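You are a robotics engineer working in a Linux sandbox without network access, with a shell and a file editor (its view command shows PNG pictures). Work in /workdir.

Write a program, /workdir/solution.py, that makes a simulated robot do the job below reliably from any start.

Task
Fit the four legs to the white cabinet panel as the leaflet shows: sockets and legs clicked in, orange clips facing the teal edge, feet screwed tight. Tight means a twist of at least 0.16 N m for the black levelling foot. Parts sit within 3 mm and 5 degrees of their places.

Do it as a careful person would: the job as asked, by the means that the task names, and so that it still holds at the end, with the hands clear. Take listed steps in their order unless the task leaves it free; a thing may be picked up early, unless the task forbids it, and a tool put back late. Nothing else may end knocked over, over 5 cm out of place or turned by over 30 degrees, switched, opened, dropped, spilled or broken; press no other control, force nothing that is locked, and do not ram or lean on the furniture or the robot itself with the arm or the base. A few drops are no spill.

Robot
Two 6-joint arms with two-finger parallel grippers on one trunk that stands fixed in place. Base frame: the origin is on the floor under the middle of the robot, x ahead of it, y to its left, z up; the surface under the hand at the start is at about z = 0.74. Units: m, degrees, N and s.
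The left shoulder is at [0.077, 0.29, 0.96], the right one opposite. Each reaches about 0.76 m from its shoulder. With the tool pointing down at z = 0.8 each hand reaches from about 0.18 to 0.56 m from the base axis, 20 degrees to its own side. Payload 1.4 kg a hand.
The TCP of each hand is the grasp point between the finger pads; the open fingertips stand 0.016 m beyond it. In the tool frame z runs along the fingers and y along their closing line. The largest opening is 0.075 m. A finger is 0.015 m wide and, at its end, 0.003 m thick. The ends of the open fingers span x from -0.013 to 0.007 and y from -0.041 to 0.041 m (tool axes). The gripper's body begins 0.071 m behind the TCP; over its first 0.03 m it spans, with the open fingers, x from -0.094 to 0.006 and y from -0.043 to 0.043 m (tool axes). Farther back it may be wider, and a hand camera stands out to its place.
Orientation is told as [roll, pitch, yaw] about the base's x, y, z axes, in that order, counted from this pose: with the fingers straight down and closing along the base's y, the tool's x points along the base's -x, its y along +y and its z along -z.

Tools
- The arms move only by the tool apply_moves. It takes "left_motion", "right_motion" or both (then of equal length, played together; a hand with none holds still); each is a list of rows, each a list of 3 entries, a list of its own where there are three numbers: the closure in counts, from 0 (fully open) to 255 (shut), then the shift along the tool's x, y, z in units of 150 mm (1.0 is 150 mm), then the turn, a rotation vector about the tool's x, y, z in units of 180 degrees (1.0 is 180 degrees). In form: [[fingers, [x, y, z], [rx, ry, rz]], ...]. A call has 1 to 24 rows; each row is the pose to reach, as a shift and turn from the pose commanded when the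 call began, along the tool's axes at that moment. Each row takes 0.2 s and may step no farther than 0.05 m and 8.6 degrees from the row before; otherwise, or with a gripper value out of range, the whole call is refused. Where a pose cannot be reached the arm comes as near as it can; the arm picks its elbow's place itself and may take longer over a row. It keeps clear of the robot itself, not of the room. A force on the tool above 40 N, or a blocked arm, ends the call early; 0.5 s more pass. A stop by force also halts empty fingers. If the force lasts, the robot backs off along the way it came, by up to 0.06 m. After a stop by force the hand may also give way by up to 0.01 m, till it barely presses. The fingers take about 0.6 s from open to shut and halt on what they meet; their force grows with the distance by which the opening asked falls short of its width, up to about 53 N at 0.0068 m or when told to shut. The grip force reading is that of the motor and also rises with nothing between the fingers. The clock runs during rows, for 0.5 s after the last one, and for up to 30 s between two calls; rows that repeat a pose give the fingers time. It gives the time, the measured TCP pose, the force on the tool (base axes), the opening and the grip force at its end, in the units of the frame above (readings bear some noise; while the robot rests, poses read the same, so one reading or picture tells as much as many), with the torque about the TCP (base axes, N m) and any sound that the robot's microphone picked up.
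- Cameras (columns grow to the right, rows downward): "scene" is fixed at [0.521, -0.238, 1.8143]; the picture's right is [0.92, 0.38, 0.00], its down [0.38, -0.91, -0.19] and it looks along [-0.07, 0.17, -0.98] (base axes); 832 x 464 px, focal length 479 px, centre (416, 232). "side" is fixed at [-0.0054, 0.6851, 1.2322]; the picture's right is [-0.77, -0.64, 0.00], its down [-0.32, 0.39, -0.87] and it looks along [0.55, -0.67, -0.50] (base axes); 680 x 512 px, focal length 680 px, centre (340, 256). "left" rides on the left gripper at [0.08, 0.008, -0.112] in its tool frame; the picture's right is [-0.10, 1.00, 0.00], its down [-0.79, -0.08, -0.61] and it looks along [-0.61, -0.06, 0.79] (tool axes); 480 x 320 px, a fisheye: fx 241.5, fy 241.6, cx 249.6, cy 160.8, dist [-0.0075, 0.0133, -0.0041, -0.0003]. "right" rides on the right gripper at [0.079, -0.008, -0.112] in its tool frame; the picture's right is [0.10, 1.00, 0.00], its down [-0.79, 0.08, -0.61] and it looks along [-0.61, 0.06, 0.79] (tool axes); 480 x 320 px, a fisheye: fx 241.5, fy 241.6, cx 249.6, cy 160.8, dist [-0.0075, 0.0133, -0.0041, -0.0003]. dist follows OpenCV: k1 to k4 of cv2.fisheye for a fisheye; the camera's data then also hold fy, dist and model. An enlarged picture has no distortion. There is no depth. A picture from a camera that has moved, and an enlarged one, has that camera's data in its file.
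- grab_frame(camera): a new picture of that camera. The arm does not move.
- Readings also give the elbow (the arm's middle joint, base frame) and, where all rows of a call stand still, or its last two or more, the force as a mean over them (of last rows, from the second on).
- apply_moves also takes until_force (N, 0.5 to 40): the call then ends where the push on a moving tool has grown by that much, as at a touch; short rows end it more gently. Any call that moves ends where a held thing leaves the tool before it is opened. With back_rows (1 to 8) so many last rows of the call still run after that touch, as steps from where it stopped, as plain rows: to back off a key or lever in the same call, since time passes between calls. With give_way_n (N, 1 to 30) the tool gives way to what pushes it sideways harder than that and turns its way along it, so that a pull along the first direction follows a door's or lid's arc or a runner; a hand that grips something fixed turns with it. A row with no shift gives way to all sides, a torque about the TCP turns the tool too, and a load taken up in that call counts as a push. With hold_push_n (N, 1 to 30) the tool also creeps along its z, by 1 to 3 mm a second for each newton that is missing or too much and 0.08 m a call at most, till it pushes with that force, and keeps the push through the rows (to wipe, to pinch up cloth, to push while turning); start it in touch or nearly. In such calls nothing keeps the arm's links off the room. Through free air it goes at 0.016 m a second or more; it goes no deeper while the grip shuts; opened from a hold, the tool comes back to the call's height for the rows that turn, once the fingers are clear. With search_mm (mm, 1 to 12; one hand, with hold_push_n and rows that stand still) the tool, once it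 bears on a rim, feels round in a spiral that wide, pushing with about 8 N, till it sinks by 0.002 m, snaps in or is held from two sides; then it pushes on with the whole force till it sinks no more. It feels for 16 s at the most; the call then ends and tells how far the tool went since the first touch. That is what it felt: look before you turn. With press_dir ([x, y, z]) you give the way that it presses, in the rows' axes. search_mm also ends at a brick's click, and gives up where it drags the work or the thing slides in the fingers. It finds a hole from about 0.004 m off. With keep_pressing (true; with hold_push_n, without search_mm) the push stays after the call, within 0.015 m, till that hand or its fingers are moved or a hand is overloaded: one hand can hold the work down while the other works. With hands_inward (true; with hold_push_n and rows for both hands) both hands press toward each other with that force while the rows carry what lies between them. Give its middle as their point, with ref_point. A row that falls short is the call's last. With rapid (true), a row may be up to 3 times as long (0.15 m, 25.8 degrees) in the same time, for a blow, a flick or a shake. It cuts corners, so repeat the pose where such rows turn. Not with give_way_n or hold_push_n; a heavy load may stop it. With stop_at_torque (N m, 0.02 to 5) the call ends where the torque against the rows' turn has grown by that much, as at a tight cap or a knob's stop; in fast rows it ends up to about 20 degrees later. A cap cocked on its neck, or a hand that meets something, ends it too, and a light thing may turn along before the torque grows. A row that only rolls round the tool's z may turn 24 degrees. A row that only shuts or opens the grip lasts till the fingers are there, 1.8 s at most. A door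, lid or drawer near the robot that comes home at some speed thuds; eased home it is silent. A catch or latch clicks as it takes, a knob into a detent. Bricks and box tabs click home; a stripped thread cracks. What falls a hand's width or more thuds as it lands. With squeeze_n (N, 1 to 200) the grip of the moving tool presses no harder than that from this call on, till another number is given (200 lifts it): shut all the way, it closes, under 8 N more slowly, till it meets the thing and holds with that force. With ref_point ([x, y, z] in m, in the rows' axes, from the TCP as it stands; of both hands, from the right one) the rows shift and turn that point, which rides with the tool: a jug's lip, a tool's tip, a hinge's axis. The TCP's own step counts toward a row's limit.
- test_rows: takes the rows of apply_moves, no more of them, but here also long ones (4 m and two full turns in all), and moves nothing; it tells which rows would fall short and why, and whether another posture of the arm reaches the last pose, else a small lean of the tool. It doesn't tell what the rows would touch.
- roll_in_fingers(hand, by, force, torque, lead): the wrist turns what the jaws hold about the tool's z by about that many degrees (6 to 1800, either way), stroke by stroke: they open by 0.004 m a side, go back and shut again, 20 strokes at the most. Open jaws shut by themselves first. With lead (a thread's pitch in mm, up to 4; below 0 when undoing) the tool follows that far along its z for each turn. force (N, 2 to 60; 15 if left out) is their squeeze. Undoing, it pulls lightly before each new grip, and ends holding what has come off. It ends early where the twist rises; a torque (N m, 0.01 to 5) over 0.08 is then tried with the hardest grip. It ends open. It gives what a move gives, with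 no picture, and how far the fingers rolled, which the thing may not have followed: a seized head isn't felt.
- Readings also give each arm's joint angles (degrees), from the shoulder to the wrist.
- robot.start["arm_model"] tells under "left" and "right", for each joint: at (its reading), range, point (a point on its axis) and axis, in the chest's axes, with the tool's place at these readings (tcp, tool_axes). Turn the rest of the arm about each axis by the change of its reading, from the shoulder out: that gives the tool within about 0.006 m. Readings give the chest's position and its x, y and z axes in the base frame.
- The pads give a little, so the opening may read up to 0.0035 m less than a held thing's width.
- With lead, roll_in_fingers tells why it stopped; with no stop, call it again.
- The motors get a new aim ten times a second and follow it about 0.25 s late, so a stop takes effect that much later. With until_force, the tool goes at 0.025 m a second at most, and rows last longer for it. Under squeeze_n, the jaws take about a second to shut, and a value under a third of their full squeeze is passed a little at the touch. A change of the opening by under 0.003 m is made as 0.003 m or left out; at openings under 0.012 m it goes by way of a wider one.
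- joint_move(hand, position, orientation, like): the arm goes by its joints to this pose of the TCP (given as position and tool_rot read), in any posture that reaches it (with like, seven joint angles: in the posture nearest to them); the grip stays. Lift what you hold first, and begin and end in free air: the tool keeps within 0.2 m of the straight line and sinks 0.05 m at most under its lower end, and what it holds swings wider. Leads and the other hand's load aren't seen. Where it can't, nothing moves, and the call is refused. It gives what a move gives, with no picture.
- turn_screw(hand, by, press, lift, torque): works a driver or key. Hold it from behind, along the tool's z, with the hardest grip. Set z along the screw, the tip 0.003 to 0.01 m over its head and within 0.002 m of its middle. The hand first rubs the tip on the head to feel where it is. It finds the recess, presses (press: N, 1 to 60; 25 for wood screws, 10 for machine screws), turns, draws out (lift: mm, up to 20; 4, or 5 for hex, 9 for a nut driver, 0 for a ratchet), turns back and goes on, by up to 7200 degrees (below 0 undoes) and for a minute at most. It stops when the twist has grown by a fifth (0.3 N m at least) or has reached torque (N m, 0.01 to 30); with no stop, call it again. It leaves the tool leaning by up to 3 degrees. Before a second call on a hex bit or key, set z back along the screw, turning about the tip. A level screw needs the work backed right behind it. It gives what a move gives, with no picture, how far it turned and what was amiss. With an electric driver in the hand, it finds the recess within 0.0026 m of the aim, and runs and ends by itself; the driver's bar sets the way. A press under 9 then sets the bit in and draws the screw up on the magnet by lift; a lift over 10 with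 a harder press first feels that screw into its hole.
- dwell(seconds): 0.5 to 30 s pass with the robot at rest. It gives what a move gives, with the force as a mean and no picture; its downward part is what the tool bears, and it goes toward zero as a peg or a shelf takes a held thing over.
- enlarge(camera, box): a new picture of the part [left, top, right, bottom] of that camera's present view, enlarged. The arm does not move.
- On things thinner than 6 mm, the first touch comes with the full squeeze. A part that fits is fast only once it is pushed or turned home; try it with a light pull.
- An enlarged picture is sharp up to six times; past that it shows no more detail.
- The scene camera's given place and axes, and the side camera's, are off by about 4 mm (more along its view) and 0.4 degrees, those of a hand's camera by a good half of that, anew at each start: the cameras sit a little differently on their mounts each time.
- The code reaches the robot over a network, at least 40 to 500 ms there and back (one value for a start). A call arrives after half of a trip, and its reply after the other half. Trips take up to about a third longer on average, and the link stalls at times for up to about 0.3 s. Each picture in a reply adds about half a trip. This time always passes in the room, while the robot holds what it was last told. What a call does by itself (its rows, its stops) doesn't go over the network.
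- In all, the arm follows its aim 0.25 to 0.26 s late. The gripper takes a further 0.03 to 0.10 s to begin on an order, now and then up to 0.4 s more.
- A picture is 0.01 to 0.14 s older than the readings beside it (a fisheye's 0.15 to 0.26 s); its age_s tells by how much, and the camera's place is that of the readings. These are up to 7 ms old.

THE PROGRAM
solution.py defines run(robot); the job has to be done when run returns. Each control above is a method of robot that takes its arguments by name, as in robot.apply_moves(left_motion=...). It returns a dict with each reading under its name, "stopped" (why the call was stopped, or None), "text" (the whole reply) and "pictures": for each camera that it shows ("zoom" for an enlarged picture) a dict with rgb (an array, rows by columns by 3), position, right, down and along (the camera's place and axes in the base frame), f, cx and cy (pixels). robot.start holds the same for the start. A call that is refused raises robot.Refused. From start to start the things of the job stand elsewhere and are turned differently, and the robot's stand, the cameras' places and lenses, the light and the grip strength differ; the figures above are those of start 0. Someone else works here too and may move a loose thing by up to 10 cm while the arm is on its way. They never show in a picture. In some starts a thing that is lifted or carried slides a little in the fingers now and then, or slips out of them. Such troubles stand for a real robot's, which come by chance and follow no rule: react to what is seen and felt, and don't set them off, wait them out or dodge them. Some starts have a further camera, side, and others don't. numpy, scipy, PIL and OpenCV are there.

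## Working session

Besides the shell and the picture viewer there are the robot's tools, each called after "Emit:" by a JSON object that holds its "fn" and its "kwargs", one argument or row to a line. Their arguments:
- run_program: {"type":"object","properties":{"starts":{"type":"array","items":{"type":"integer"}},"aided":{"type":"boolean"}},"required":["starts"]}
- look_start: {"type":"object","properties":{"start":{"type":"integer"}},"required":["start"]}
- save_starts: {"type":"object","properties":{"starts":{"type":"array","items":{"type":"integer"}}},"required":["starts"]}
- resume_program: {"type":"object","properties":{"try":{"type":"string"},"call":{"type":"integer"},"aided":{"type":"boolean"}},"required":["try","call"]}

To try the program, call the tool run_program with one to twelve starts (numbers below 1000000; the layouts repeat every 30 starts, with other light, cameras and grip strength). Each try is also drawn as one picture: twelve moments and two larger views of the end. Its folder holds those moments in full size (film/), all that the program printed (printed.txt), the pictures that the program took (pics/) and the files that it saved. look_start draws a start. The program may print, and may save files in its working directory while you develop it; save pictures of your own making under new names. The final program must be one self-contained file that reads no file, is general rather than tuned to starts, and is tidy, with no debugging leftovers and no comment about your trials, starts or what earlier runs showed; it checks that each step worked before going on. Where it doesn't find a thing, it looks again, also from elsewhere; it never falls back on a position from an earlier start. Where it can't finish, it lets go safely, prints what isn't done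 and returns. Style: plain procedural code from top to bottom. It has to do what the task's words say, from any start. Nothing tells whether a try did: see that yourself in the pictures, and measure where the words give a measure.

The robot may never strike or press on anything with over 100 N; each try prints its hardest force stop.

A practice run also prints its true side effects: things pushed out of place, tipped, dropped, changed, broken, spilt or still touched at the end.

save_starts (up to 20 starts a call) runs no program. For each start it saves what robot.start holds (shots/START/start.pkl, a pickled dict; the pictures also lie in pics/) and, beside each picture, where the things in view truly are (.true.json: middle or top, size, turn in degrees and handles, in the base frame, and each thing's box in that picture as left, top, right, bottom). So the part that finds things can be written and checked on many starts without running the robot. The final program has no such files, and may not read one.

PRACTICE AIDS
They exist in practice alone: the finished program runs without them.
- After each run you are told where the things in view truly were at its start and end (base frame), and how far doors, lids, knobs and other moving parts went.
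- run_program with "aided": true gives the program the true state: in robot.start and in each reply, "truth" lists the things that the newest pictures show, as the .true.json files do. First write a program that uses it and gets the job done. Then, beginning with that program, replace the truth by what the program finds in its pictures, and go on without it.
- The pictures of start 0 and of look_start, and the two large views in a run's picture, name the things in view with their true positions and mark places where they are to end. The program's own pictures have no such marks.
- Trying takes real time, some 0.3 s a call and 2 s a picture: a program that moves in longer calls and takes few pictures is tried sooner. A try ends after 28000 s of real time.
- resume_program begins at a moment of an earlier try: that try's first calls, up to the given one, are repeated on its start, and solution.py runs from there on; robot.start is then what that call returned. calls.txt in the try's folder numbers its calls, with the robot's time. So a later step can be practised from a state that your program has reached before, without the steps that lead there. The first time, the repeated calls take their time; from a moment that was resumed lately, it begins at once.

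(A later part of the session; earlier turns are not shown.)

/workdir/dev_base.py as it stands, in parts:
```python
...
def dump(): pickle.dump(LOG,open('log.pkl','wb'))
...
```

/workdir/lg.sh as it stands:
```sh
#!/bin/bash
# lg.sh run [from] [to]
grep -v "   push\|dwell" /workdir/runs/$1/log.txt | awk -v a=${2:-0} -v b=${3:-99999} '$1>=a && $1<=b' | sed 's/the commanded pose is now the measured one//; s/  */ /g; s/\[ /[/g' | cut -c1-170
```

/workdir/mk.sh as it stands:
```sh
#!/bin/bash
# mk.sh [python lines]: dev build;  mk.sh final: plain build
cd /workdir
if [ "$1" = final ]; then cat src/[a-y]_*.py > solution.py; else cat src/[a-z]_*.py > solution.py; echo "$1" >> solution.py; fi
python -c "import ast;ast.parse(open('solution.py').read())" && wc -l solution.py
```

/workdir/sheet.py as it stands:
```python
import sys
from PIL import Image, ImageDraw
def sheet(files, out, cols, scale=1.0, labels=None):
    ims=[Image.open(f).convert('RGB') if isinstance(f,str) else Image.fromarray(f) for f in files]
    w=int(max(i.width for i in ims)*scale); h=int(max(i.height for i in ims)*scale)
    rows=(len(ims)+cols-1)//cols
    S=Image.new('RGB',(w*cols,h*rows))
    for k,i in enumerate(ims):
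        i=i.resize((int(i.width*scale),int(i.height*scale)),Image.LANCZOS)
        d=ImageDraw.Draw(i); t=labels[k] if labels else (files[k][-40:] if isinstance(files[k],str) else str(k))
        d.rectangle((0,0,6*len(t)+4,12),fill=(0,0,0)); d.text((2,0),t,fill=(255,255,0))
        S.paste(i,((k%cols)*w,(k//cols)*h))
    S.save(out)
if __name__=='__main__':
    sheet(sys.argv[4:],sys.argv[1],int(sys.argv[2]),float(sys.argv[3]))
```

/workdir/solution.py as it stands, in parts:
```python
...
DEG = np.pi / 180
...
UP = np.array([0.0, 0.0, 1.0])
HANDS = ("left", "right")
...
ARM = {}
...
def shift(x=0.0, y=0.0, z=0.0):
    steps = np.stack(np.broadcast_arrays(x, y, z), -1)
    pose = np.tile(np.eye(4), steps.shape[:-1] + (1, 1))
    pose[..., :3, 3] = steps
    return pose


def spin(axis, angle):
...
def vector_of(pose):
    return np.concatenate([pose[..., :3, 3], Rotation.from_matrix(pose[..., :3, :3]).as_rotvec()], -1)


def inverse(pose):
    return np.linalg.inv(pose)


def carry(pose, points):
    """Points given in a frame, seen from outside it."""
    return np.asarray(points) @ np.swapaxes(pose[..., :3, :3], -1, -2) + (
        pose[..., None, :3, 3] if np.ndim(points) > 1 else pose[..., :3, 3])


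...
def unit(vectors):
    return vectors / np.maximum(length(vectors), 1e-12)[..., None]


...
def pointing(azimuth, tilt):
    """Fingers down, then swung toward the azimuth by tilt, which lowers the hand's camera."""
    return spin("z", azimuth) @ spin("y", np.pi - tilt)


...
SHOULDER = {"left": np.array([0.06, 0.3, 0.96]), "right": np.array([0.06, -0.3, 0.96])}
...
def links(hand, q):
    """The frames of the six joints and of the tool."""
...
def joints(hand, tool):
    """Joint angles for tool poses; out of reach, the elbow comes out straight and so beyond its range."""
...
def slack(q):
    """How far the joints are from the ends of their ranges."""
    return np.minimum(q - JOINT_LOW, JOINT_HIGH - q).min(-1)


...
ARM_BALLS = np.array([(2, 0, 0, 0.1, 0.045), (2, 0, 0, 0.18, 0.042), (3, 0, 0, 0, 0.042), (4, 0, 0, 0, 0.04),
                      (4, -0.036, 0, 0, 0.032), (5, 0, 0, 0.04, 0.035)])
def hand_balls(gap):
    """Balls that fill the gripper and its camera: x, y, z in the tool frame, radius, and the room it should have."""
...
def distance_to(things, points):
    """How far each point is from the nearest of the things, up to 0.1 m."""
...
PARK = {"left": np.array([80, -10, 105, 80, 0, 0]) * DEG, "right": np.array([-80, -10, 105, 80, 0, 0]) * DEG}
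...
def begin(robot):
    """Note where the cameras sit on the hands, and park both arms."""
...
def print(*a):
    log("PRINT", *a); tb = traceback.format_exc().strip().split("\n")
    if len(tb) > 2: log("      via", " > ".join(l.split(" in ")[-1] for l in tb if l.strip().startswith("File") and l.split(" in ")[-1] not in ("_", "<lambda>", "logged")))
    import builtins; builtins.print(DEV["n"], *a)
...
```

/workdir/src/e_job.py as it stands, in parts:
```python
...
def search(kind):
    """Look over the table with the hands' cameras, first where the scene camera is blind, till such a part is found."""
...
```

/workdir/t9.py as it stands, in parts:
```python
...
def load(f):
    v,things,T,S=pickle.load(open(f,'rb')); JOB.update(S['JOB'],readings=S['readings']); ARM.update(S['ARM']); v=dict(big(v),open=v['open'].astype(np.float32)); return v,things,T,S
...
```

Emit:
{"fn": "run_program", "kwargs": {
  "starts": [91,95,96,97,68,60],
  "aided": true
}}

```text
start 91: the program ran to its end; ended at 2002 s after 1060 calls; force stops 0; side effects: none; picture: runs/034_start91/film.png
truly, at the start (base frame, m): white cabinet panel middle [0.502, 0.07, 0.749], turned -90.0 degrees; orange plinth clip middle [0.64, 0.365, 0.748], turned 85.0 degrees; orange plinth clip middle [0.747, -0.194, 0.748], turned 4.0 degrees; black leg socket middle [0.32, 0.127, 0.76], turned -26.0 degrees; grey cabinet leg middle [0.33, 0.299, 0.756], turned -47.0 degrees; black levelling foot middle [0.504, 0.369, 0.757], turned 86.0 degrees; black leg socket middle [0.512, -0.168, 0.764], turned -83.0 degrees; grey cabinet leg middle [0.489, -0.256, 0.756], turned -71.0 degrees; black levelling foot middle [0.281, -0.271, 0.757], turned -55.0 degrees; black leg socket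 middle [0.405, 0.278, 0.76], turned -156.0 degrees; grey cabinet leg middle [0.604, 0.438, 0.756], turned -7.0 degrees; black levelling foot middle [0.351, 0.397, 0.757], turned 26.0 degrees; black leg socket middle [0.601, -0.156, 0.764], turned -83.0 degrees; grey cabinet leg middle [0.333, -0.106, 0.756], turned 158.0 degrees; black levelling foot middle [0.419, -0.137, 0.757], turned -100.0 degrees; shelf pin box middle [0.374, -0.568, 0.903], turned -86.0 degrees
truly, at the end (base frame, m): white cabinet panel middle [0.498, 0.071, 0.749], turned -91.0 degrees; orange plinth clip middle [0.415, -0.032, 0.794], turned -93.0 degrees; orange plinth clip middle [0.42, 0.178, 0.794], turned -91.0 degrees; black leg socket middle [0.429, 0.178, 0.766], turned 48.0 degrees; grey cabinet leg middle [0.574, -0.036, 0.813], turned 110.0 degrees; black levelling foot middle [0.579, 0.174, 0.859], turned 139.0 degrees; black leg socket middle [0.424, -0.032, 0.766], turned 65.0 degrees; grey cabinet leg middle [0.424, -0.032, 0.813], turned 154.0 degrees; black levelling foot middle [0.424, -0.032, 0.859], turned 85.0 degrees; black leg socket middle [0.579, 0.174, 0.766], turned -92.0 degrees; grey cabinet leg middle [0.429, 0.178, 0.813], turned -139.0 degrees; black levelling foot middle [0.429, 0.178, 0.859], turned 4.0 degrees; black leg socket middle [0.574, -0.036, 0.766], turned -149.0 degrees; grey cabinet leg middle [0.579, 0.174, 0.813], turned 94.0 degrees; black levelling foot middle [0.574, -0.036, 0.859], turned -54.0 degrees; shelf pin box middle [0.374, -0.568, 0.903], turned -86.0 degrees
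150 Setback: the socket is not where it was.
1060 All done.

start 95: the program ran to its end; ended at 1905 s after 1242 calls; force stops 0; side effects: none; picture: runs/034_start95/film.png
truly, at the start (base frame, m): white cabinet panel middle [0.571, -0.086, 0.749], turned -90.0 degrees; orange plinth clip middle [0.716, 0.229, 0.748], turned 100.0 degrees; orange plinth clip middle [0.665, -0.404, 0.748], turned -138.0 degrees; black leg socket middle [0.49, 0.139, 0.764], turned -86.0 degrees; grey cabinet leg middle [0.499, 0.253, 0.756], turned -155.0 degrees; black levelling foot middle [0.355, 0.18, 0.757], turned -131.0 degrees; black leg socket middle [0.358, -0.25, 0.76], turned -147.0 degrees; grey cabinet leg middle [0.37, -0.41, 0.756], turned 133.0 degrees; black levelling foot middle [0.777, -0.383, 0.757], turned 128.0 degrees; black leg socket middle [0.58, 0.145, 0.764], turned -86.0 degrees; grey cabinet leg middle [0.624, 0.254, 0.756], turned -11.0 degrees; black levelling foot middle [0.442, 0.225, 0.757], turned -90.0 degrees; black leg socket middle [0.451, -0.297, 0.76], turned 95.0 degrees; grey cabinet leg middle [0.528, -0.412, 0.756], turned -122.0 degrees; black levelling foot middle [0.393, -0.078, 0.757], turned 76.0 degrees; socket rack middle [0.585, -0.297, 0.748], turned -90.0 degrees
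truly, at the end (base frame, m): white cabinet panel middle [0.564, -0.087, 0.749], turned -93.0 degrees; orange plinth clip middle [0.478, -0.188, 0.794], turned -94.0 degrees; orange plinth clip middle [0.487, 0.021, 0.794], turned -92.0 degrees; black leg socket middle [0.647, 0.014, 0.766], turned -91.0 degrees; grey cabinet leg middle [0.647, 0.014, 0.813], turned 127.0 degrees; black levelling foot middle [0.637, -0.196, 0.859], turned 172.0 degrees; black leg socket middle [0.497, 0.021, 0.766], turned -90.0 degrees; grey cabinet leg middle [0.497, 0.021, 0.813], turned 44.0 degrees; black levelling foot middle [0.829, -0.321, 0.757], turned 83.0 degrees; black leg socket middle [0.487, -0.189, 0.766], turned -46.0 degrees; grey cabinet leg middle [0.487, -0.189, 0.813], turned 172.0 degrees; black levelling foot middle [0.497, 0.021, 0.859], turned -135.0 degrees; black leg socket middle [0.637, -0.196, 0.766], turned 97.0 degrees; grey cabinet leg middle [0.637, -0.196, 0.813], turned -106.0 degrees; black levelling foot middle [0.647, 0.014, 0.859], turned 100.0 degrees; shelf pin box middle [0.424, -0.718, 0.903], turned -86.0 degrees
72 Setback: the fingers missed the socket.
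1153 Setback: no foot can be reached.
1186 Setback: no foot can be reached.
1193 Setback: no foot can be reached.
1200 Setback: no foot can be reached.
1207 Setback: no foot can be reached.
1214 Setback: no foot can be reached.
1221 Setback: no foot can be reached.
1228 Setback: no foot can be reached.
1235 Setback: no foot can be reached.
1242 Not done: the foot at hole 3

start 96: the program ran to its end; ended at 1751 s after 967 calls; force stops 0; side effects: none; picture: runs/034_start96/film.png
truly, at the start (base frame, m): white cabinet panel middle [0.402, 0.02, 0.749], turned -90.0 degrees; orange plinth clip middle [0.5, 0.36, 0.748], turned 121.0 degrees; orange plinth clip middle [0.484, -0.306, 0.748], turned 168.0 degrees; black leg socket middle [0.399, 0.324, 0.76], turned 152.0 degrees; grey cabinet leg middle [0.671, 0.278, 0.756], turned 65.0 degrees; black levelling foot middle [0.221, 0.178, 0.757], turned -177.0 degrees; black leg socket middle [0.429, -0.212, 0.764], turned -80.0 degrees; grey cabinet leg middle [0.235, -0.058, 0.756], turned 163.0 degrees; black levelling foot middle [0.229, -0.202, 0.757], turned 16.0 degrees; black leg socket middle [0.561, 0.228, 0.76], turned 81.0 degrees; grey cabinet leg middle [0.618, 0.379, 0.756], turned -112.0 degrees; black levelling foot middle [0.23, 0.351, 0.757], turned 59.0 degrees; black leg socket middle [0.637, -0.307, 0.76], turned 157.0 degrees; grey cabinet leg middle [0.324, -0.207, 0.756], turned -34.0 degrees; black levelling foot middle [0.233, -0.291, 0.757], turned 18.0 degrees; socket rack middle [0.445, 0.233, 0.748], turned -91.0 degrees
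truly, at the end (base frame, m): white cabinet panel middle [0.399, 0.022, 0.749], turned -90.0 degrees; orange plinth clip middle [0.318, -0.083, 0.794], turned -89.0 degrees; orange plinth clip middle [0.319, 0.127, 0.794], turned -89.0 degrees; black leg socket middle [0.477, 0.127, 0.766], turned 107.0 degrees; grey cabinet leg middle [0.327, 0.127, 0.813], turned -44.0 degrees; black levelling foot middle [0.477, 0.127, 0.859], turned -122.0 degrees; black leg socket middle [0.477, -0.083, 0.766], turned 86.0 degrees; grey cabinet leg middle [0.477, -0.083, 0.813], turned 65.0 degrees; black levelling foot middle [0.477, -0.083, 0.859], turned -109.0 degrees; black leg socket middle [0.327, 0.127, 0.766], turned 14.0 degrees; grey cabinet leg middle [0.477, 0.127, 0.813], turned 84.0 degrees; black levelling foot middle [0.327, 0.127, 0.859], turned 30.0 degrees; black leg socket middle [0.327, -0.083, 0.766], turned -88.0 degrees; grey cabinet leg middle [0.327, -0.083, 0.813], turned 60.0 degrees; black levelling foot middle [0.327, -0.083, 0.859], turned 3.0 degrees; shelf pin box middle [0.274, -0.618, 0.903], turned -86.0 degrees
967 All done.

start 97: the program ran to its end; ended at 1088 s after 613 calls; force stops 0; side effects: none; picture: runs/034_start97/film.png
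truly, at the start (base frame, m): white cabinet panel middle [0.352, -0.03, 0.749], turned -90.0 degrees; orange plinth clip middle [0.453, 0.297, 0.748], turned 124.0 degrees; orange plinth clip middle [0.511, -0.32, 0.748], turned 141.0 degrees; black leg socket middle [0.431, 0.185, 0.764], turned -88.0 degrees; grey cabinet leg middle [0.178, 0.095, 0.756], turned -166.0 degrees; black levelling foot middle [0.258, 0.184, 0.757], turned -73.0 degrees; black leg socket middle [0.611, -0.301, 0.76], turned -156.0 degrees; grey cabinet leg middle [0.512, -0.211, 0.756], turned 4.0 degrees; black levelling foot middle [0.309, -0.365, 0.757], turned -91.0 degrees; black leg socket middle [0.581, 0.3, 0.76], turned 131.0 degrees; grey cabinet leg middle [0.268, 0.363, 0.756], turned -155.0 degrees; black levelling foot middle [0.228, 0.272, 0.757], turned -94.0 degrees; black leg socket middle [0.276, -0.285, 0.76], turned -34.0 degrees; grey cabinet leg middle [0.195, -0.357, 0.756], turned 166.0 degrees; black levelling foot middle [0.185, -0.25, 0.757], turned -132.0 degrees; socket rack middle [0.375, -0.238, 0.748], turned -93.0 degrees
truly, at the end (base frame, m): white cabinet panel middle [0.351, -0.03, 0.749], turned -90.0 degrees; orange plinth clip middle [0.453, 0.297, 0.748], turned 124.0 degrees; orange plinth clip middle [0.511, -0.32, 0.748], turned 141.0 degrees; black leg socket middle [0.429, 0.075, 0.766], turned 97.0 degrees; grey cabinet leg middle [0.178, 0.095, 0.756], turned -166.0 degrees; black levelling foot middle [0.258, 0.184, 0.757], turned -73.0 degrees; black leg socket middle [0.279, -0.135, 0.767], turned -57.0 degrees; grey cabinet leg middle [0.429, -0.135, 0.813], turned 151.0 degrees; black levelling foot middle [0.309, -0.365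, 0.757], turned -91.0 degrees; black leg socket middle [0.279, 0.075, 0.766], turned 140.0 degrees; grey cabinet leg middle [0.429, 0.075, 0.813], turned -152.0 degrees; black levelling foot middle [0.228, 0.272, 0.757], turned -94.0 degrees; black leg socket middle [0.429, -0.135, 0.766], turned 88.0 degrees; grey cabinet leg middle [0.279, 0.075, 0.813], turned 45.0 degrees; black levelling foot middle [0.185, -0.25, 0.757], turned -132.0 degrees; shelf pin box middle [0.224, -0.668, 0.903], turned -86.0 degrees
336 Setback: the right arm stopped: right hand out of reach, approached as far as the arm can.
350 Setback: it found no way there; nothing moved.
366 Setback: the right arm stopped: right hand out of reach, approached as far as the arm can.
382 Setback: the right arm stopped: right hand out of reach, approached as far as the arm can.
399 Setback: the right arm stopped: right hand out of reach, approached as far as the arm can.
415 Setback: the right arm stopped: right hand out of reach, approached as far as the arm can.
492 Setback: no leg can be reached.
507 Setback: the left arm stopped: left hand out of reach, approached as far as the arm can.
522 Setback: no leg can be reached.
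537 Setback: the left arm stopped: left hand out of reach, approached as far as the arm can.
550 Setback: no leg can be reached.
563 Setback: no leg can be reached.
576 Setback: no leg can be reached.
589 Setback: no leg can be reached.
602 Setback: no leg can be reached.
612 Not done: the leg at hole 3, the clip at hole 2, the clip at hole 3, the foot at hole 0, the foot at hole 1, the foot at hole 2, the foot at hole 3

start 68: the program ran to its end; ended at 894 s after 462 calls; force stops 0; side effects: none; picture: runs/034_start68/film.png
truly, at the start (base frame, m): white cabinet panel middle [0.552, -0.08, 0.749], turned -90.0 degrees; orange plinth clip middle [0.654, 0.226, 0.748], turned 29.0 degrees; orange plinth clip middle [0.756, -0.409, 0.748], turned -68.0 degrees; black leg socket middle [0.487, 0.122, 0.764], turned -90.0 degrees; grey cabinet leg middle [0.438, 0.262, 0.756], turned 157.0 degrees; black levelling foot middle [0.337, 0.081, 0.757], turned -116.0 degrees; black leg socket middle [0.488, -0.389, 0.76], turned -88.0 degrees; grey cabinet leg middle [0.674, -0.432, 0.756], turned 177.0 degrees; black levelling foot middle [0.361, -0.395, 0.757], turned 1.0 degrees; black leg socket middle [0.524, 0.266, 0.76], turned -92.0 degrees; grey cabinet leg middle [0.727, 0.001, 0.756], turned 7.0 degrees; black levelling foot middle [0.373, 0.217, 0.757], turned 65.0 degrees; black leg socket middle [0.436, -0.28, 0.76], turned -82.0 degrees; grey cabinet leg middle [0.71, -0.297, 0.756], turned -1.0 degrees; black levelling foot middle [0.371, -0.166, 0.757], turned 115.0 degrees; bar handle middle [0.501, -0.567, 0.894], turned -91.0 degrees
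truly, at the end (base frame, m): white cabinet panel middle [0.55, -0.079, 0.749], turned -90.0 degrees; orange plinth clip middle [0.654, 0.226, 0.748], turned 29.0 degrees; orange plinth clip middle [0.756, -0.409, 0.748], turned -68.0 degrees; black leg socket middle [0.629, 0.025, 0.766], turned 156.0 degrees; grey cabinet leg middle [0.629, 0.025, 0.813], turned 164.0 degrees; black levelling foot middle [0.337, 0.081, 0.757], turned -116.0 degrees; black leg socket middle [0.478, -0.184, 0.766], turned 23.0 degrees; grey cabinet leg middle [0.628, -0.185, 0.813], turned 113.0 degrees; black levelling foot middle [0.361, -0.395, 0.757], turned 1.0 degrees; black leg socket middle [0.479, 0.026, 0.766], turned -37.0 degrees; grey cabinet leg middle [0.761, 0.03, 0.756], turned -10.0 degrees; black levelling foot middle [0.373, 0.217, 0.757], turned 65.0 degrees; black leg socket middle [0.628, -0.185, 0.766], turned -54.0 degrees; grey cabinet leg middle [0.479, 0.026, 0.813], turned 72.0 degrees; black levelling foot middle [0.371, -0.166, 0.757], turned 115.0 degrees; shelf pin box middle [0.424, -0.718, 0.903], turned -86.0 degrees
372 Setback: no leg can be reached.
377 Setback: no leg can be reached.
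382 Setback: no leg can be reached.
387 Setback: no leg can be reached.
437 Setback: no leg can be reached.
442 Setback: no leg can be reached.
447 Setback: no leg can be reached.
452 Setback: no leg can be reached.
457 Setback: no leg can be reached.
462 Not done: the leg at hole 3, the clip at hole 2, the clip at hole 3, the foot at hole 0, the foot at hole 1, the foot at hole 2, the foot at hole 3

start 60: the program ran to its end; ended at 1968 s after 1088 calls; force stops 0; side effects: none; picture: runs/034_start60/film.png
truly, at the start (base frame, m): white cabinet panel middle [0.452, -0.03, 0.749], turned -90.0 degrees; orange plinth clip middle [0.747, 0.214, 0.748], turned -70.0 degrees; orange plinth clip middle [0.66, -0.362, 0.748], turned -156.0 degrees; black leg socket middle [0.421, 0.191, 0.764], turned -82.0 degrees; grey cabinet leg middle [0.302, 0.321, 0.756], turned 141.0 degrees; black levelling foot middle [0.542, 0.313, 0.757], turned -110.0 degrees; black leg socket middle [0.44, -0.247, 0.764], turned -90.0 degrees; grey cabinet leg middle [0.34, -0.398, 0.756], turned -73.0 degrees; black levelling foot middle [0.268, -0.184, 0.757], turned 81.0 degrees; black leg socket middle [0.573, 0.201, 0.76], turned -158.0 degrees; grey cabinet leg middle [0.304, 0.194, 0.756], turned -56.0 degrees; black levelling foot middle [0.274, 0.101, 0.757], turned 166.0 degrees; black leg socket middle [0.584, -0.243, 0.76], turned -147.0 degrees; grey cabinet leg middle [0.473, -0.359, 0.756], turned -105.0 degrees; black levelling foot middle [0.327, -0.294, 0.757], turned -22.0 degrees; socket rack middle [0.466, 0.197, 0.748], turned -82.0 degrees
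truly, at the end (base frame, m): white cabinet panel middle [0.45, -0.029, 0.749], turned -90.0 degrees; orange plinth clip middle [0.368, -0.133, 0.794], turned -91.0 degrees; orange plinth clip middle [0.369, 0.076, 0.794], turned -90.0 degrees; black leg socket middle [0.529, 0.076, 0.766], turned -22.0 degrees; grey cabinet leg middle [0.379, 0.076, 0.813], turned -131.0 degrees; black levelling foot middle [0.529, 0.076, 0.859], turned 155.0 degrees; black leg socket middle [0.527, -0.134, 0.766], turned 34.0 degrees; grey cabinet leg middle [0.377, -0.134, 0.813], turned 148.0 degrees; black levelling foot middle [0.377, -0.134, 0.859], turned 20.0 degrees; black leg socket middle [0.377, -0.134, 0.766], turned 107.0 degrees; grey cabinet leg middle [0.529, 0.076, 0.813], turned 88.0 degrees; black levelling foot middle [0.379, 0.076, 0.859], turned 154.0 degrees; black leg socket middle [0.379, 0.076, 0.766], turned -156.0 degrees; grey cabinet leg middle [0.527, -0.134, 0.813], turned -136.0 degrees; black levelling foot middle [0.527, -0.134, 0.859], turned -56.0 degrees; shelf pin box middle [0.324, -0.668, 0.903], turned -86.0 degrees
172 Setback: the left hand is held up.
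918 Setback: the right arm stopped: right hand out of reach, approached as far as the arm can.
934 Setback: the right arm stopped: right hand out of reach, approached as far as the arm can.
948 Setback: the right arm stopped: right hand out of reach, approached as far as the arm can.
1088 All done.
```

```bash
cd /workdir && ./lg.sh 034_start95 1100 1200; echo; ./lg.sh 034_start68 330 390
```

```text
1100 stroke 37 z 874.8 T -0.03 F [0.3 -0.6 -0.4]
1107 ! stopped in row 3 (left hand): the torque grew by the amount asked; 
1108 stroke 4 z 875.6 T 0.04 F [0.8 -0.5 -1. ]
1112 turned 1076
1122 survey f panel [571.2 -92.9] 177.8 off [4.2 -5.8 0. ]
1122 STEP ('foot', 3) t 2004
1122 plan right 32.8 [783.5 -386.8 757.1] tilt 2 drag
1126 look_at share 0.89 found 129 moved [-7. 1.6 -2.3] 1deg err[-4.7 3.5 -2.2] tilt 1/0
1153 survey f panel [571.2 -92.9] 177.8 off [4.2 -5.8 0. ]
1153 PRINT Setback: no foot can be reached.
1153 via persist > fit_part > choose
1160 survey f panel [571.2 -92.9] 177.8 off [4.2 -5.8 0. ]
1160 STEP ('foot', 3) t 2044
1160 plan right 46.1 [809. -349.6 757.1] tilt 2 drag
1163 look_at share 0.90 found 126 moved [-7.5 -1.2 -2.8] 1deg err[-5.7 1. -2.7] tilt 2/0
1186 survey f panel [571.2 -92.9] 177.8 off [4.2 -5.8 0. ]
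1186 PRINT Setback: no foot can be reached.
1186 via persist > fit_part > choose
1193 survey f panel [571.2 -92.9] 177.8 off [4.2 -5.8 0. ]
1193 STEP ('foot', 3) t 2082
1193 PRINT Setback: no foot can be reached.
1193 via persist > fit_part > choose
1200 survey f panel [571.2 -92.9] 177.8 off [4.2 -5.8 0. ]
1200 STEP ('foot', 3) t 2093
1200 PRINT Setback: no foot can be reached.
1200 via persist > fit_part > choose

332 look_at share 0.93 found 98 moved [-9. -1.1 0.6] 1deg err[-6. 4.2 0.6] tilt 90/90
336 shut 0.0304 tilt 45
339 in_hand share 0.97 found 35 moved [-6.7 -0.1 8.2] [-0.5 -0.6 -0.5] err[0.2 -1.3 0.3] tilt 90/90
342 in_hand share 1.00 found 35 moved [0.7 -1. 0.8] [0.1 -0.3 0. ] err[0.8 2.8 -3. ] tilt 1/1
343 at_hole share 1.00 found 39 moved [0.3 2.2 -0.2] [-0.1 -0.1 -0.2] | socket 1.00 32 top [0.9 -0.2 0.3] tilt 0.9
350 enters True [-1.7 0.1 -7. ] tilt 46
351 sinks True [-0.3 -0. -0.9]
359 at_hole share 1.00 found 129 moved [-1. -0.1 -0.8] [-0.1 0. 0.1] | leg 0.87 154 top [1.1 -2.3 3.5] tilt 2.1
363 ! ['heard: snap']
363 pressed [-0.6 1.5 0.7] tilt 20
372 survey ccffffl panel [549. -81.3] 179.7 off [-4. -2.2 0. ]
372 STEP ('leg', 3) t 676
372 PRINT Setback: no leg can be reached.
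372 via persist > fit_part > choose
377 survey ccffffl panel [549. -81.3] 179.7 off [-4. -2.2 0. ]
377 STEP ('leg', 3) t 689
377 PRINT Setback: no leg can be reached.
377 via persist > fit_part > choose
382 survey ccffffl panel [549. -81.3] 179.7 off [-4. -2.2 0. ]
382 STEP ('leg', 3) t 701
382 PRINT Setback: no leg can be reached.
382 via persist > fit_part > choose
387 survey ccffffl panel [549. -81.3] 179.7 off [-4. -2.2 0. ]
387 STEP ('leg', 3) t 714
387 PRINT Setback: no leg can be reached.
387 via persist > fit_part > choose
```

```bash
cd /workdir && ./lg.sh 034_start97 310 540; echo; ./lg.sh 034_start60 895 965 | grep -v stroke
```

```text
312 at_hole share 1.00 found 90 moved [0.9 -1.2 -0. ] [0. 0. -0.1] | leg 0.95 148 top [-1.4 1.7 4.6] tilt 2.7
319 ! ['heard: snap']
319 pressed [-1.6 -1.8 -3.7] tilt 0
331 survey ccffffll panel [361.1 -32.3] 179.9 off [7.1 -2.3 0. ]
331 STEP ('leg', 2) t 511
331 plan right 7.0 [199.5 -358.8 755.4] tilt 88 stage [540. -170.]
334 look_at share 0.92 found 133 moved [-0.8 0.6 -0.6] 2deg err[-3.3 1.1 -1.2] tilt 90/90
335 ! ["right hand out of reach, approached as far as the arm can: row 3 (row 3: the arm would meet the robot's body; short by 0.011 m and 1.0 degrees)"]
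336 PRINT Setback: the right arm stopped: right hand out of reach, approached as far as the arm can.
336 via persist > fit_part > pick > steer > nudge > move
346 survey ccffffll panel [361.1 -32.3] 179.9 off [7.1 -2.2 0. ]
346 STEP ('leg', 2) t 537
346 plan right 6.8 [199.7 -358.8 755.5] tilt 89 stage [320. 30.]
349 look_at share 0.91 found 139 moved [-1. 0.7 -0.9] 1deg err[-3.4 1.1 -1.4] tilt 90/90
350 ! ["right hand out of reach, approached as far as the arm can: row 2 (row 2: the arm would meet the robot's body; short by 0.004 m and 0.0 degrees)"]
350 PRINT Setback: it found no way there; nothing moved.
350 via persist > fit_part > pick > steer > nudge > move > drive > joint_move > ask > call > _answer
360 survey ccffffll panel [361.1 -32.3] 179.9 off [7.1 -2.3 0. ]
360 STEP ('leg', 2) t 564
360 plan right 7.8 [199.6 -358.8 755.3] tilt 87 stage [320. 10.]
363 look_at share 0.90 found 138 moved [-0.7 1.1 -0.6] 3deg err[-3.2 1.5 -1.3] tilt 90/90
365 ! ["right hand out of reach, approached as far as the arm can: row 2 (row 2: the arm would meet the robot's body; short by 0.004 m and 0.0 degrees)"]
366 PRINT Setback: the right arm stopped: right hand out of reach, approached as far as the arm can.
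366 via persist > fit_part > pick > steer > nudge > move
378 survey ccffffll panel [361.1 -32.3] 179.9 off [7.1 -2.3 0. ]
378 STEP ('leg', 2) t 591
378 plan right 6.7 [199.7 -358.9 755.5] tilt 88 stage [360. -30.]
380 look_at share 0.92 found 133 moved [-1.3 1. -0.9] 2deg err[-3.6 1.3 -1.4] tilt 90/90
381 ! ["right hand out of reach, approached as far as the arm can: row 3 (row 3: the arm would meet the robot's body; short by 0.007 m and 0.0 degrees)"]
382 PRINT Setback: the right arm stopped: right hand out of reach, approached as far as the arm can.
382 via persist > fit_part > pick > steer > nudge > move
394 survey ccffffll panel [361. -32.2] 179.9 off [7. -2.2 0. ]
394 STEP ('leg', 2) t 619
394 plan right 6.9 [199.7 -358.7 755.5] tilt 88 stage [395.4 -44.6]
396 look_at share 0.96 found 137 moved [-1.4 0.7 -0.4] 3deg err[-3.8 1.2 -0.9] tilt 91/90
398 ! ["right hand out of reach, approached as far as the arm can: row 2 (row 2: the arm would meet the robot's body; short by 0.011 m and 0.0 degrees)"]
399 PRINT Setback: the right arm stopped: right hand out of reach, approached as far as the arm can.
399 via persist > fit_part > pick > steer > nudge > move
409 survey ccffffll panel [361.1 -32.3] 179.9 off [7.1 -2.3 0. ]
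409 STEP ('leg', 2) t 645
409 plan right 8.2 [199.8 -358.6 755.7] tilt 86 stage [360. -50.]
412 look_at share 0.96 found 136 moved [-1.6 0.3 -0.5] 4deg err[-3.8 1. -0.9] tilt 90/90
414 ! ["right hand out of reach, approached as far as the arm can: row 2 (row 2: the arm would meet the robot's body; short by 0.004 m and 0.0 degrees)"]
415 PRINT Setback: the right arm stopped: right hand out of reach, approached as far as the arm can.
415 via persist > fit_part > pick > steer > nudge > move
427 survey ccffffll panel [361.1 -32.3] 179.9 off [7.1 -2.3 0. ]
427 STEP ('leg', 2) t 673
427 plan right 7.7 [199.7 -358.7 755.5] tilt 87 stage [340. -70.]
429 look_at share 0.84 found 154 moved [0.1 2.3 2.2] 5deg err[-2.2 2.8 1.7] tilt 92/90
434 shut 0.0308 tilt 32
439 in_hand share 0.99 found 78 moved [-2.4 1.4 1.5] [-0.1 -1.2 -0.2] err[-1. 1.3 0.3] tilt 89/89
443 plan left 0.8 [340. -20. 774.] tilt 90 
450 look_at share 0.73 found 42 moved [2.1 -1. 0.9] 1deg err[-0. -0.7 0.9] tilt 90/90
453 shut 0.0311 tilt 52
456 in_hand share 1.00 found 24 moved [-1. 0.1 0.9] [0.1 0. 0.1] err[2.1 -1.3 1.2] tilt 89/90
459 in_hand share 1.00 found 26 moved [-2.3 -0.1 4.5] [-0.1 0.4 -0.1] err[0.2 0.8 -3.7] tilt 0/1
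460 at_hole share 1.00 found 59 moved [1.3 1. -0.2] [-0.1 -0.1 0.3] | socket 1.00 18 top [-0.2 -0.3 0. ] tilt 0.2
465 enters True [0. 1.1 -5.5] tilt 37
466 sinks True [-0.2 -0.1 4.6]
472 at_hole share 1.00 found 63 moved [1. 0.3 0. ] [0. -0.1 -0. ] | leg 0.93 152 top [2.9 0.8 4.5] tilt 3.1
477 ! ['heard: snap']
477 pressed [-2.5 0.7 -1. ] tilt 5
488 survey ccffffl panel [361.1 -32.3] 179.8 off [7.1 -2.2 0. ]
488 STEP ('leg', 3) t 763
488 plan left 15.4 [184. 93.6 755.1] tilt 90 stage [360. -50.]
492 look_at share 0.81 found 153 moved [0.2 -2.6 0.3] 0deg err[-0.8 -1.8 -0.6] tilt 90/90
492 PRINT Setback: no leg can be reached.
492 via persist > fit_part > choose
502 survey ccffffl panel [361.1 -32.3] 179.8 off [7.1 -2.3 0. ]
502 STEP ('leg', 3) t 794
502 plan left 13.6 [184. 93.7 755.1] tilt 91 stage [360. -50.]
505 look_at share 0.83 found 153 moved [-0.1 -2.6 0.2] 0deg err[-1.1 -1.7 -0.6] tilt 90/90
506 ! ["left hand out of reach, approached as far as the arm can: row 3 (row 3: the arm would meet the robot's body; short by 0.012 m and 0.0 degrees)"]
507 PRINT Setback: the left arm stopped: left hand out of reach, approached as far as the arm can.
507 via persist > fit_part > pick > steer > nudge > move
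519 survey ccffffl panel [361.1 -32.3] 179.8 off [7.1 -2.2 0. ]
519 STEP ('leg', 3) t 817
519 plan left 14.9 [184. 93.5 755.2] tilt 90 stage [540. 50.]
522 look_at share 0.83 found 154 moved [-0.3 -3. -0.1] 0deg err[-1.3 -2.3 -0.9] tilt 90/90
522 PRINT Setback: no leg can be reached.
522 via persist > fit_part > choose
532 survey ccffffl panel [361.1 -32.3] 179.8 off [7.1 -2.3 0. ]
532 STEP ('leg', 3) t 852
532 plan left 15.7 [184.2 93.6 755.2] tilt 90 stage [395.4 -64.6]
535 look_at share 0.80 found 153 moved [-0.3 -2.3 0.2] 0deg err[-1.2 -1.4 -0.7] tilt 90/90
536 ! ["left hand out of reach, approached as far as the arm can: row 2 (row 2: the arm would meet the robot's body; short by 0.004 m and 0.0 degrees)"]
537 PRINT Setback: the left arm stopped: left hand out of reach, approached as far as the arm can.
537 via persist > fit_part > pick > steer > nudge > move

900 ! stopped in row 3 (left hand): the torque grew by the amount asked; 
905 turned 1074
912 survey f panel [460.9 -25.1] 179.8 off [7.9 3.9 0. ]
912 STEP ('foot', 3) t 1951
912 plan right 0.1 [277.6 -179.4 757.1] tilt 3 
915 look_at share 0.94 found 106 moved [-0.1 -0. 0.1] 4deg err[1.5 0.7 0.2] tilt 2/0
917 ! ["right hand out of reach, approached as far as the arm can: row 2 (row 2: the arm would meet the robot's body; short by 0.009 m and 0.0 degrees)"]
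918 PRINT Setback: the right arm stopped: right hand out of reach, approached as far as the arm can.
918 via persist > fit_part > pick > steer > nudge > move
928 survey f panel [460.9 -25.1] 179.8 off [7.9 3.9 0. ]
928 STEP ('foot', 3) t 1970
928 plan right 0.1 [277.6 -179.4 757.1] tilt 3 
931 look_at share 0.90 found 104 moved [0.3 0.2 0.5] 3deg err[2. 0.9 0.6] tilt 2/0
933 ! ["right hand out of reach, approached as far as the arm can: row 2 (row 2: the arm would meet the robot's body; short by 0.011 m and 0.0 degrees)"]
934 PRINT Setback: the right arm stopped: right hand out of reach, approached as far as the arm can.
934 via persist > fit_part > pick > steer > nudge > move
942 survey f panel [460.9 -25.1] 179.8 off [7.9 3.9 0. ]
942 STEP ('foot', 3) t 1987
942 plan right 0.1 [277.6 -179.4 757.1] tilt 3 
945 look_at share 0.92 found 106 moved [0.3 0.3 0.2] 4deg err[2. 1.1 0.3] tilt 2/0
947 ! ["right hand out of reach, approached as far as the arm can: row 2 (row 2: the arm would meet the robot's body; short by 0.012 m and 0.0 degrees)"]
948 PRINT Setback: the right arm stopped: right hand out of reach, approached as far as the arm can.
948 via persist > fit_part > pick > steer > nudge > move
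956 survey f panel [460.9 -25.1] 179.8 off [7.9 3.9 0. ]
956 STEP ('foot', 3) t 2004
956 plan right 0.2 [277.6 -179.4 757.1] tilt 3 
959 look_at share 0.97 found 107 moved [-0.1 -0.4 0.6] 5deg err[1.5 0.3 0.6] tilt 2/0
964 shut 0.055 tilt 5
```

```bash
cd /workdir && ./lg.sh 034_start68 0 372 | grep -a -A3 "drag" | head -30; ./lg.sh 034_start68 387 440 | head -20; cat > probe.py <<'EOF'

import pickle
def run(robot):
    begin(robot)
    rng=np.random.default_rng(1); out=[]
    body=[{"kind":k,"pose":shift(*p)} for k,p in [("beam",0*UP),("mast",0*UP)]+[("shoulder",SHOULDER[h]) for h in HANDS]]
    while len(out)<700:
        hand=HANDS[rng.integers(2)]; s=1 if hand=='left' else -1
        end=shift(rng.uniform(0.12,0.28),s*rng.uniform(-0.1,0.5),rng.uniform(0.75,0.93))@pointing(rng.uniform(-np.pi,np.pi),rng.uniform(0,60)*DEG)@spin('z',rng.uniform(-np.pi,np.pi))
        way=unit(np.array([1,0,0])+rng.normal(0,0.3,3)+(0,0,0.2))
        tools=shift(*(np.linspace(0.11,0,19)[:,None]*way).T)@end
        q=joints(hand,tools)
        if slack(q).min()<2*DEG: continue
        fr=links(hand,q); balls=hand_balls(0.075)
        pts=np.concatenate([carry(fr[:,6],balls[:,:3])]+[carry(fr[:,int(b[0])],b[1:4])[:,None] for b in ARM_BALLS],1)
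        room=(distance_to(body,pts)-np.append(balls[:,3],ARM_BALLS[:,4])).min(1)
        if room[0]<0.055 or room[-1]>-0.005: continue
        lead=links(hand,np.linspace(PARK[hand],q[0],6)[1:-1]-np.array([0,0.2,0,0,0,0]))[:,6]
        moves=vector_of(inverse(links(hand,ARM[hand]['aim'])[6])@np.concatenate([lead,tools]))
        gap=[0,60,120,255][rng.integers(4)]
        rows=[[gap,(m[:3]/0.15).tolist(),(m[3:]/np.pi).tolist()] for m in moves]
        try: r=robot.test_rows(**{hand+'_motion':rows})
        except robot.Refused as e: r={'text':'REFUSED '+str(e)}
        out.append((hand,gap,q,room,r['text']))
    pickle.dump(out,open('probe.pkl','wb'))
    for o in out[:3]: print(o[0],o[3].round(3),o[4][:500])
EOF
cat src/[a-y]_*.py probe.py > solution.py
```

```text
387 survey ccffffl panel [549. -81.3] 179.7 off [-4. -2.2 0. ]
387 STEP ('leg', 3) t 714
387 PRINT Setback: no leg can be reached.
387 via persist > fit_part > choose
392 survey ccffffl panel [549. -81.3] 179.7 off [-4. -2.2 0. ]
392 STEP ('leg', 3) t 726
392 plan right 35.1 [723. -2. 755.2] tilt 90 drag
396 look_at share 0.72 found 156 moved [-9.1 1.3 1.9] 17deg err[-9.2 0.6 1.1] tilt 94/90
415 survey ccffffl panel [549. -81.3] 179.7 off [-4. -2.2 0. ]
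415 plan left 33.4 [712.8 36.8 755.3] tilt 89 drag
418 look_at share 0.75 found 134 moved [-11.6 1.2 4.8] 12deg err[-11.8 1.3 4.1] tilt 86/90
437 survey ccffffl panel [549. -81.3] 179.7 off [-4. -2.2 0. ]
437 PRINT Setback: no leg can be reached.
437 via persist > fit_part > choose
```

Emit:
{"fn": "run_program", "kwargs": {
  "starts": [0],
  "aided": true
}}

```text
start 0: the program ran to its end; ended at 121 s after 702 calls; force stops 0; side effects: none; picture: runs/035_start0/film.png
truly, at the start (base frame, m): white cabinet panel middle [0.452, -0.03, 0.749], turned -90.0 degrees; orange plinth clip middle [0.747, 0.214, 0.748], turned -70.0 degrees; orange plinth clip middle [0.66, -0.362, 0.748], turned -156.0 degrees; black leg socket middle [0.421, 0.191, 0.764], turned -82.0 degrees; grey cabinet leg middle [0.302, 0.321, 0.756], turned 141.0 degrees; black levelling foot middle [0.542, 0.313, 0.757], turned -110.0 degrees; black leg socket middle [0.44, -0.247, 0.764], turned -90.0 degrees; grey cabinet leg middle [0.34, -0.398, 0.756], turned -73.0 degrees; black levelling foot middle [0.268, -0.184, 0.757], turned 81.0 degrees; black leg socket middle [0.573, 0.201, 0.76], turned -158.0 degrees; grey cabinet leg middle [0.304, 0.194, 0.756], turned -56.0 degrees; black levelling foot middle [0.274, 0.101, 0.757], turned 166.0 degrees; black leg socket middle [0.584, -0.243, 0.76], turned -147.0 degrees; grey cabinet leg middle [0.473, -0.359, 0.756], turned -105.0 degrees; black levelling foot middle [0.327, -0.294, 0.757], turned -22.0 degrees; socket rack middle [0.485, -0.247, 0.748], turned -90.0 degrees
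truly, at the end (base frame, m): white cabinet panel middle [0.452, -0.03, 0.749], turned -90.0 degrees; orange plinth clip middle [0.747, 0.214, 0.748], turned -70.0 degrees; orange plinth clip middle [0.66, -0.362, 0.748], turned -156.0 degrees; black leg socket middle [0.421, 0.191, 0.764], turned -82.0 degrees; grey cabinet leg middle [0.302, 0.321, 0.756], turned 141.0 degrees; black levelling foot middle [0.542, 0.313, 0.757], turned -110.0 degrees; black leg socket middle [0.44, -0.247, 0.764], turned -90.0 degrees; grey cabinet leg middle [0.34, -0.398, 0.756], turned -73.0 degrees; black levelling foot middle [0.268, -0.184, 0.757], turned 81.0 degrees; black leg socket middle [0.573, 0.201, 0.76], turned -158.0 degrees; grey cabinet leg middle [0.304, 0.194, 0.756], turned -56.0 degrees; black levelling foot middle [0.274, 0.101, 0.757], turned 166.0 degrees; black leg socket middle [0.584, -0.243, 0.76], turned -147.0 degrees; grey cabinet leg middle [0.473, -0.359, 0.756], turned -105.0 degrees; black levelling foot middle [0.327, -0.294, 0.757], turned -22.0 degrees; bar handle middle [0.401, -0.517, 0.894], turned -91.0 degrees
right [ 0.055  0.055  0.055  0.055  0.055  0.055  0.055  0.055  0.05   0.044
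  0.038  0.032  0.026  0.02   0.014  0.008  0.002 -0.004 -0.007] right hand would fall short: row 5, 6, 7, 8, 9, 10, 11, 12, 13, 14, 15, 16, 17, 18, 19, 20, 21, 22, 23 (row 5: joint 6 at its end (1 is at the shoulder); short by 0.057 m and 123.0 degrees; another posture of the arm reaches the last pose)
left [ 0.055  0.055  0.055  0.055  0.055  0.051  0.045  0.039  0.033  0.027
  0.021  0.015  0.009  0.003 -0.003 -0.008 -0.009 -0.01  -0.011] every row is in reach
right [ 0.055  0.055  0.055  0.055  0.053  0.047  0.041  0.035  0.029  0.023
  0.017  0.011  0.006  0.001 -0.003 -0.009 -0.015 -0.019 -0.022] right hand would fall short: row 20, 21, 22, 23 (row 20: the arm would meet the robot's body; short by 0.003 m and 0.0 degrees; no clear posture reaches the last pose from here)
```

```bash
cd /workdir && ./mk.sh '' >/dev/null; cat > t25.py <<'EOF'
from offl import *
import re, collections
np.set_printoptions(precision=3)
out=pickle.load(open('runs/035_start0/probe.pkl','rb'))
D=[];C=collections.Counter()
for hand,gap,q,room,text in out:
    m=re.search(r'\(row (\d+): (.*?);.*?short by ([\d.]+) m and ([\d.]+)',text)
    if 'every row' in text: D.append((hand,gap,q[-1],0,room[-1])); C['free']+=1
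    elif m and 'body' in m[2] and int(m[1])>5:
        k=int(m[1])-5; sh=min(float(m[3])/0.0061,1); D.append((hand,gap,q[k]*(1-sh)+q[k-1]*sh,1,room[k]*(1-sh)+room[k-1]*sh)); C['hit']+=1
    else: C[(m and (int(m[1]),m[2][:30])) or text[:30]]+=1
print(C)
pickle.dump(D,open('v/guard.pkl','wb'))
R=np.array([d[4] for d in D if d[3]]); print(np.percentile(R,[0,5,25,50,75,95,100]))
body=[{"kind":k,"pose":shift(*p)} for k,p in [("beam",0*UP),("mast",0*UP)]+[("shoulder",SHOULDER[h]) for h in HANDS]]
rows=[]
for hand,gap,q,hit,r in D:
    if not hit: continue
    fr=links(hand,q); balls=hand_balls(0.075)
    pts=np.concatenate([carry(fr[6],balls[:,:3])]+[carry(fr[int(b[0])],b[1:4])[None] for b in ARM_BALLS],0)
    room=distance_to(body,pts)-np.append(balls[:,3],ARM_BALLS[:,4]); i=room.argmin()
    rows.append((room[i],i,gap,balls[i,:3] if i<len(balls) else ARM_BALLS[i-len(balls),:3],pts[i]))
rows.sort(key=lambda r:-r[0])
for r in rows[:25]+rows[25::12]: print('%.3f'%r[0],*r[1:])
EOF
python t25.py
```

```text
Counter({'hit': 463, (5, 'joint 6 at its end (1 is at th'): 114, 'free': 93, (4, 'joint 6 at its end (1 is at th'): 19, (4, 'joint 4 at its end (1 is at th'): 6, (5, 'joint 4 at its end (1 is at th'): 3, (4, 'joint 4, 6 at its end (1 is at'): 2})
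[-0.021 -0.012 -0.005 -0.001  0.003  0.011  0.023]
0.024 53 0 [-0.004  0.048 -0.05 ] [ 0.137 -0.334  0.958]
0.022 41 120 [-0.077  0.048 -0.05 ] [0.142 0.289 0.954]
0.020 52 120 [-0.004 -0.048 -0.05 ] [ 0.14  -0.295  0.978]
0.019 49 60 [-0.029  0.048 -0.05 ] [0.139 0.311 0.96 ]
0.018 11 255 [-0.029  0.042 -0.006] [0.179 0.315 0.89 ]
0.017 52 0 [-0.004 -0.048 -0.05 ] [0.134 0.28  0.98 ]
0.016 79 255 [ 0.097 -0.016 -0.118] [0.12  0.259 0.951]
0.016 79 255 [ 0.097 -0.016 -0.118] [0.132 0.302 0.95 ]
0.015 79 255 [ 0.097 -0.016 -0.118] [ 0.13  -0.31   0.948]
0.015 49 120 [-0.029  0.048 -0.05 ] [0.116 0.35  0.977]
0.014 81 255 [ 0.097  0.016 -0.118] [0.096 0.24  0.949]
0.013 81 120 [ 0.097  0.016 -0.118] [0.127 0.283 0.936]
0.013 81 255 [ 0.097  0.016 -0.118] [ 0.129 -0.291  0.993]
0.013 82 0 [ 0.087  0.016 -0.106] [0.068 0.266 1.039]
0.013 79 60 [ 0.097 -0.016 -0.118] [ 0.129 -0.301  0.985]
0.013 79 255 [ 0.097 -0.016 -0.118] [ 0.129 -0.294  0.948]
0.013 81 255 [ 0.097  0.016 -0.118] [0.128 0.292 0.949]
0.013 79 0 [ 0.097 -0.016 -0.118] [ 0.128 -0.29   0.99 ]
0.013 81 60 [ 0.097  0.016 -0.118] [0.128 0.306 0.959]
0.012 79 60 [ 0.097 -0.016 -0.118] [ 0.128 -0.3    0.945]
0.012 52 255 [-0.004 -0.048 -0.05 ] [ 0.13  -0.318  0.977]
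0.011 75 255 [ 0.085 -0.016 -0.128] [ 0.121 -0.272  0.958]
0.011 2 120 [ 0.004 -0.039  0.015] [0.113 0.224 0.885]
0.011 79 120 [ 0.097 -0.016 -0.118] [0.123 0.322 0.999]
0.011 77 255 [ 0.085  0.016 -0.128] [0.121 0.273 0.959]
0.010 79 0 [ 0.097 -0.016 -0.118] [ 0.123 -0.32   0.926]
0.008 53 0 [-0.004  0.048 -0.05 ] [ 0.183 -0.122  0.842]
0.006 41 60 [-0.077  0.048 -0.05 ] [0.123 0.323 0.9  ]
0.005 52 255 [-0.004 -0.048 -0.05 ] [ 0.181 -0.412  0.81 ]
0.005 52 0 [-0.004 -0.048 -0.05 ] [ 0.18  -0.132  0.82 ]
0.004 53 0 [-0.004  0.048 -0.05 ] [ 0.179 -0.079  0.833]
0.003 38 120 [-0.002 -0.046 -0.036] [ 0.174 -0.301  0.792]
0.003 26 255 [-0.    -0.044 -0.02 ] [ 0.174 -0.318  0.801]
0.003 16 60 [ 0.002 -0.042 -0.006] [0.172 0.431 0.836]
0.002 9 120 [0.003 0.04  0.006] [ 0.169 -0.258  0.801]
0.001 79 120 [ 0.097 -0.016 -0.118] [0.117 0.301 0.945]
0.000 3 120 [0.004 0.039 0.015] [ 0.167 -0.422  0.849]
0.000 2 120 [ 0.004 -0.039  0.015] [ 0.167 -0.18   0.84 ]
-0.000 9 0 [0.003 0.04  0.006] [0.167 0.261 0.798]
-0.000 26 255 [-0.    -0.044 -0.02 ] [0.171 0.098 0.805]
-0.000 2 60 [ 0.004 -0.039  0.015] [ 0.166 -0.192  0.821]
-0.001 3 60 [0.004 0.039 0.015] [0.166 0.087 0.833]
-0.001 2 255 [ 0.004 -0.039  0.015] [0.165 0.219 0.843]
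-0.002 2 255 [ 0.004 -0.039  0.015] [ 0.165 -0.335  0.814]
-0.002 81 120 [ 0.097  0.016 -0.118] [ 0.169 -0.05   0.851]
-0.002 79 0 [ 0.097 -0.016 -0.118] [ 0.114 -0.295  1.016]
-0.002 39 0 [-0.002  0.046 -0.036] [0.171 0.283 0.87 ]
-0.003 3 120 [0.004 0.039 0.015] [0.164 0.045 0.848]
-0.003 26 255 [-0.    -0.044 -0.02 ] [0.165 0.054 0.875]
-0.004 17 255 [ 0.002  0.042 -0.006] [ 0.166 -0.041  0.863]
-0.004 18 0 [-0.044 -0.044 -0.02 ] [0.167 0.414 0.849]
-0.005 39 120 [-0.002  0.046 -0.036] [ 0.169 -0.005  0.872]
-0.005 7 255 [-0.006  0.04   0.006] [ 0.163 -0.118  0.867]
-0.006 38 60 [-0.002 -0.046 -0.036] [0.168 0.285 0.87 ]
-0.006 28 120 [-0.062 -0.046 -0.036] [ 0.167 -0.278  0.866]
-0.007 2 255 [ 0.004 -0.039  0.015] [ 0.16  -0.29   0.861]
-0.008 70 120 [-0.008 -0.029 -0.1  ] [0.167 0.08  0.792]
-0.008 79 120 [ 0.097 -0.016 -0.118] [0.102 0.322 1.017]
-0.010 79 120 [ 0.097 -0.016 -0.118] [ 0.074 -0.258  1.016]
-0.012 82 60 [ 0.087  0.016 -0.106] [ 0.153 -0.398  0.866]
-0.013 79 120 [ 0.097 -0.016 -0.118] [0.093 0.274 1.013]
-0.018 82 255 [ 0.087  0.016 -0.106] [0.151 0.011 0.86 ]
```

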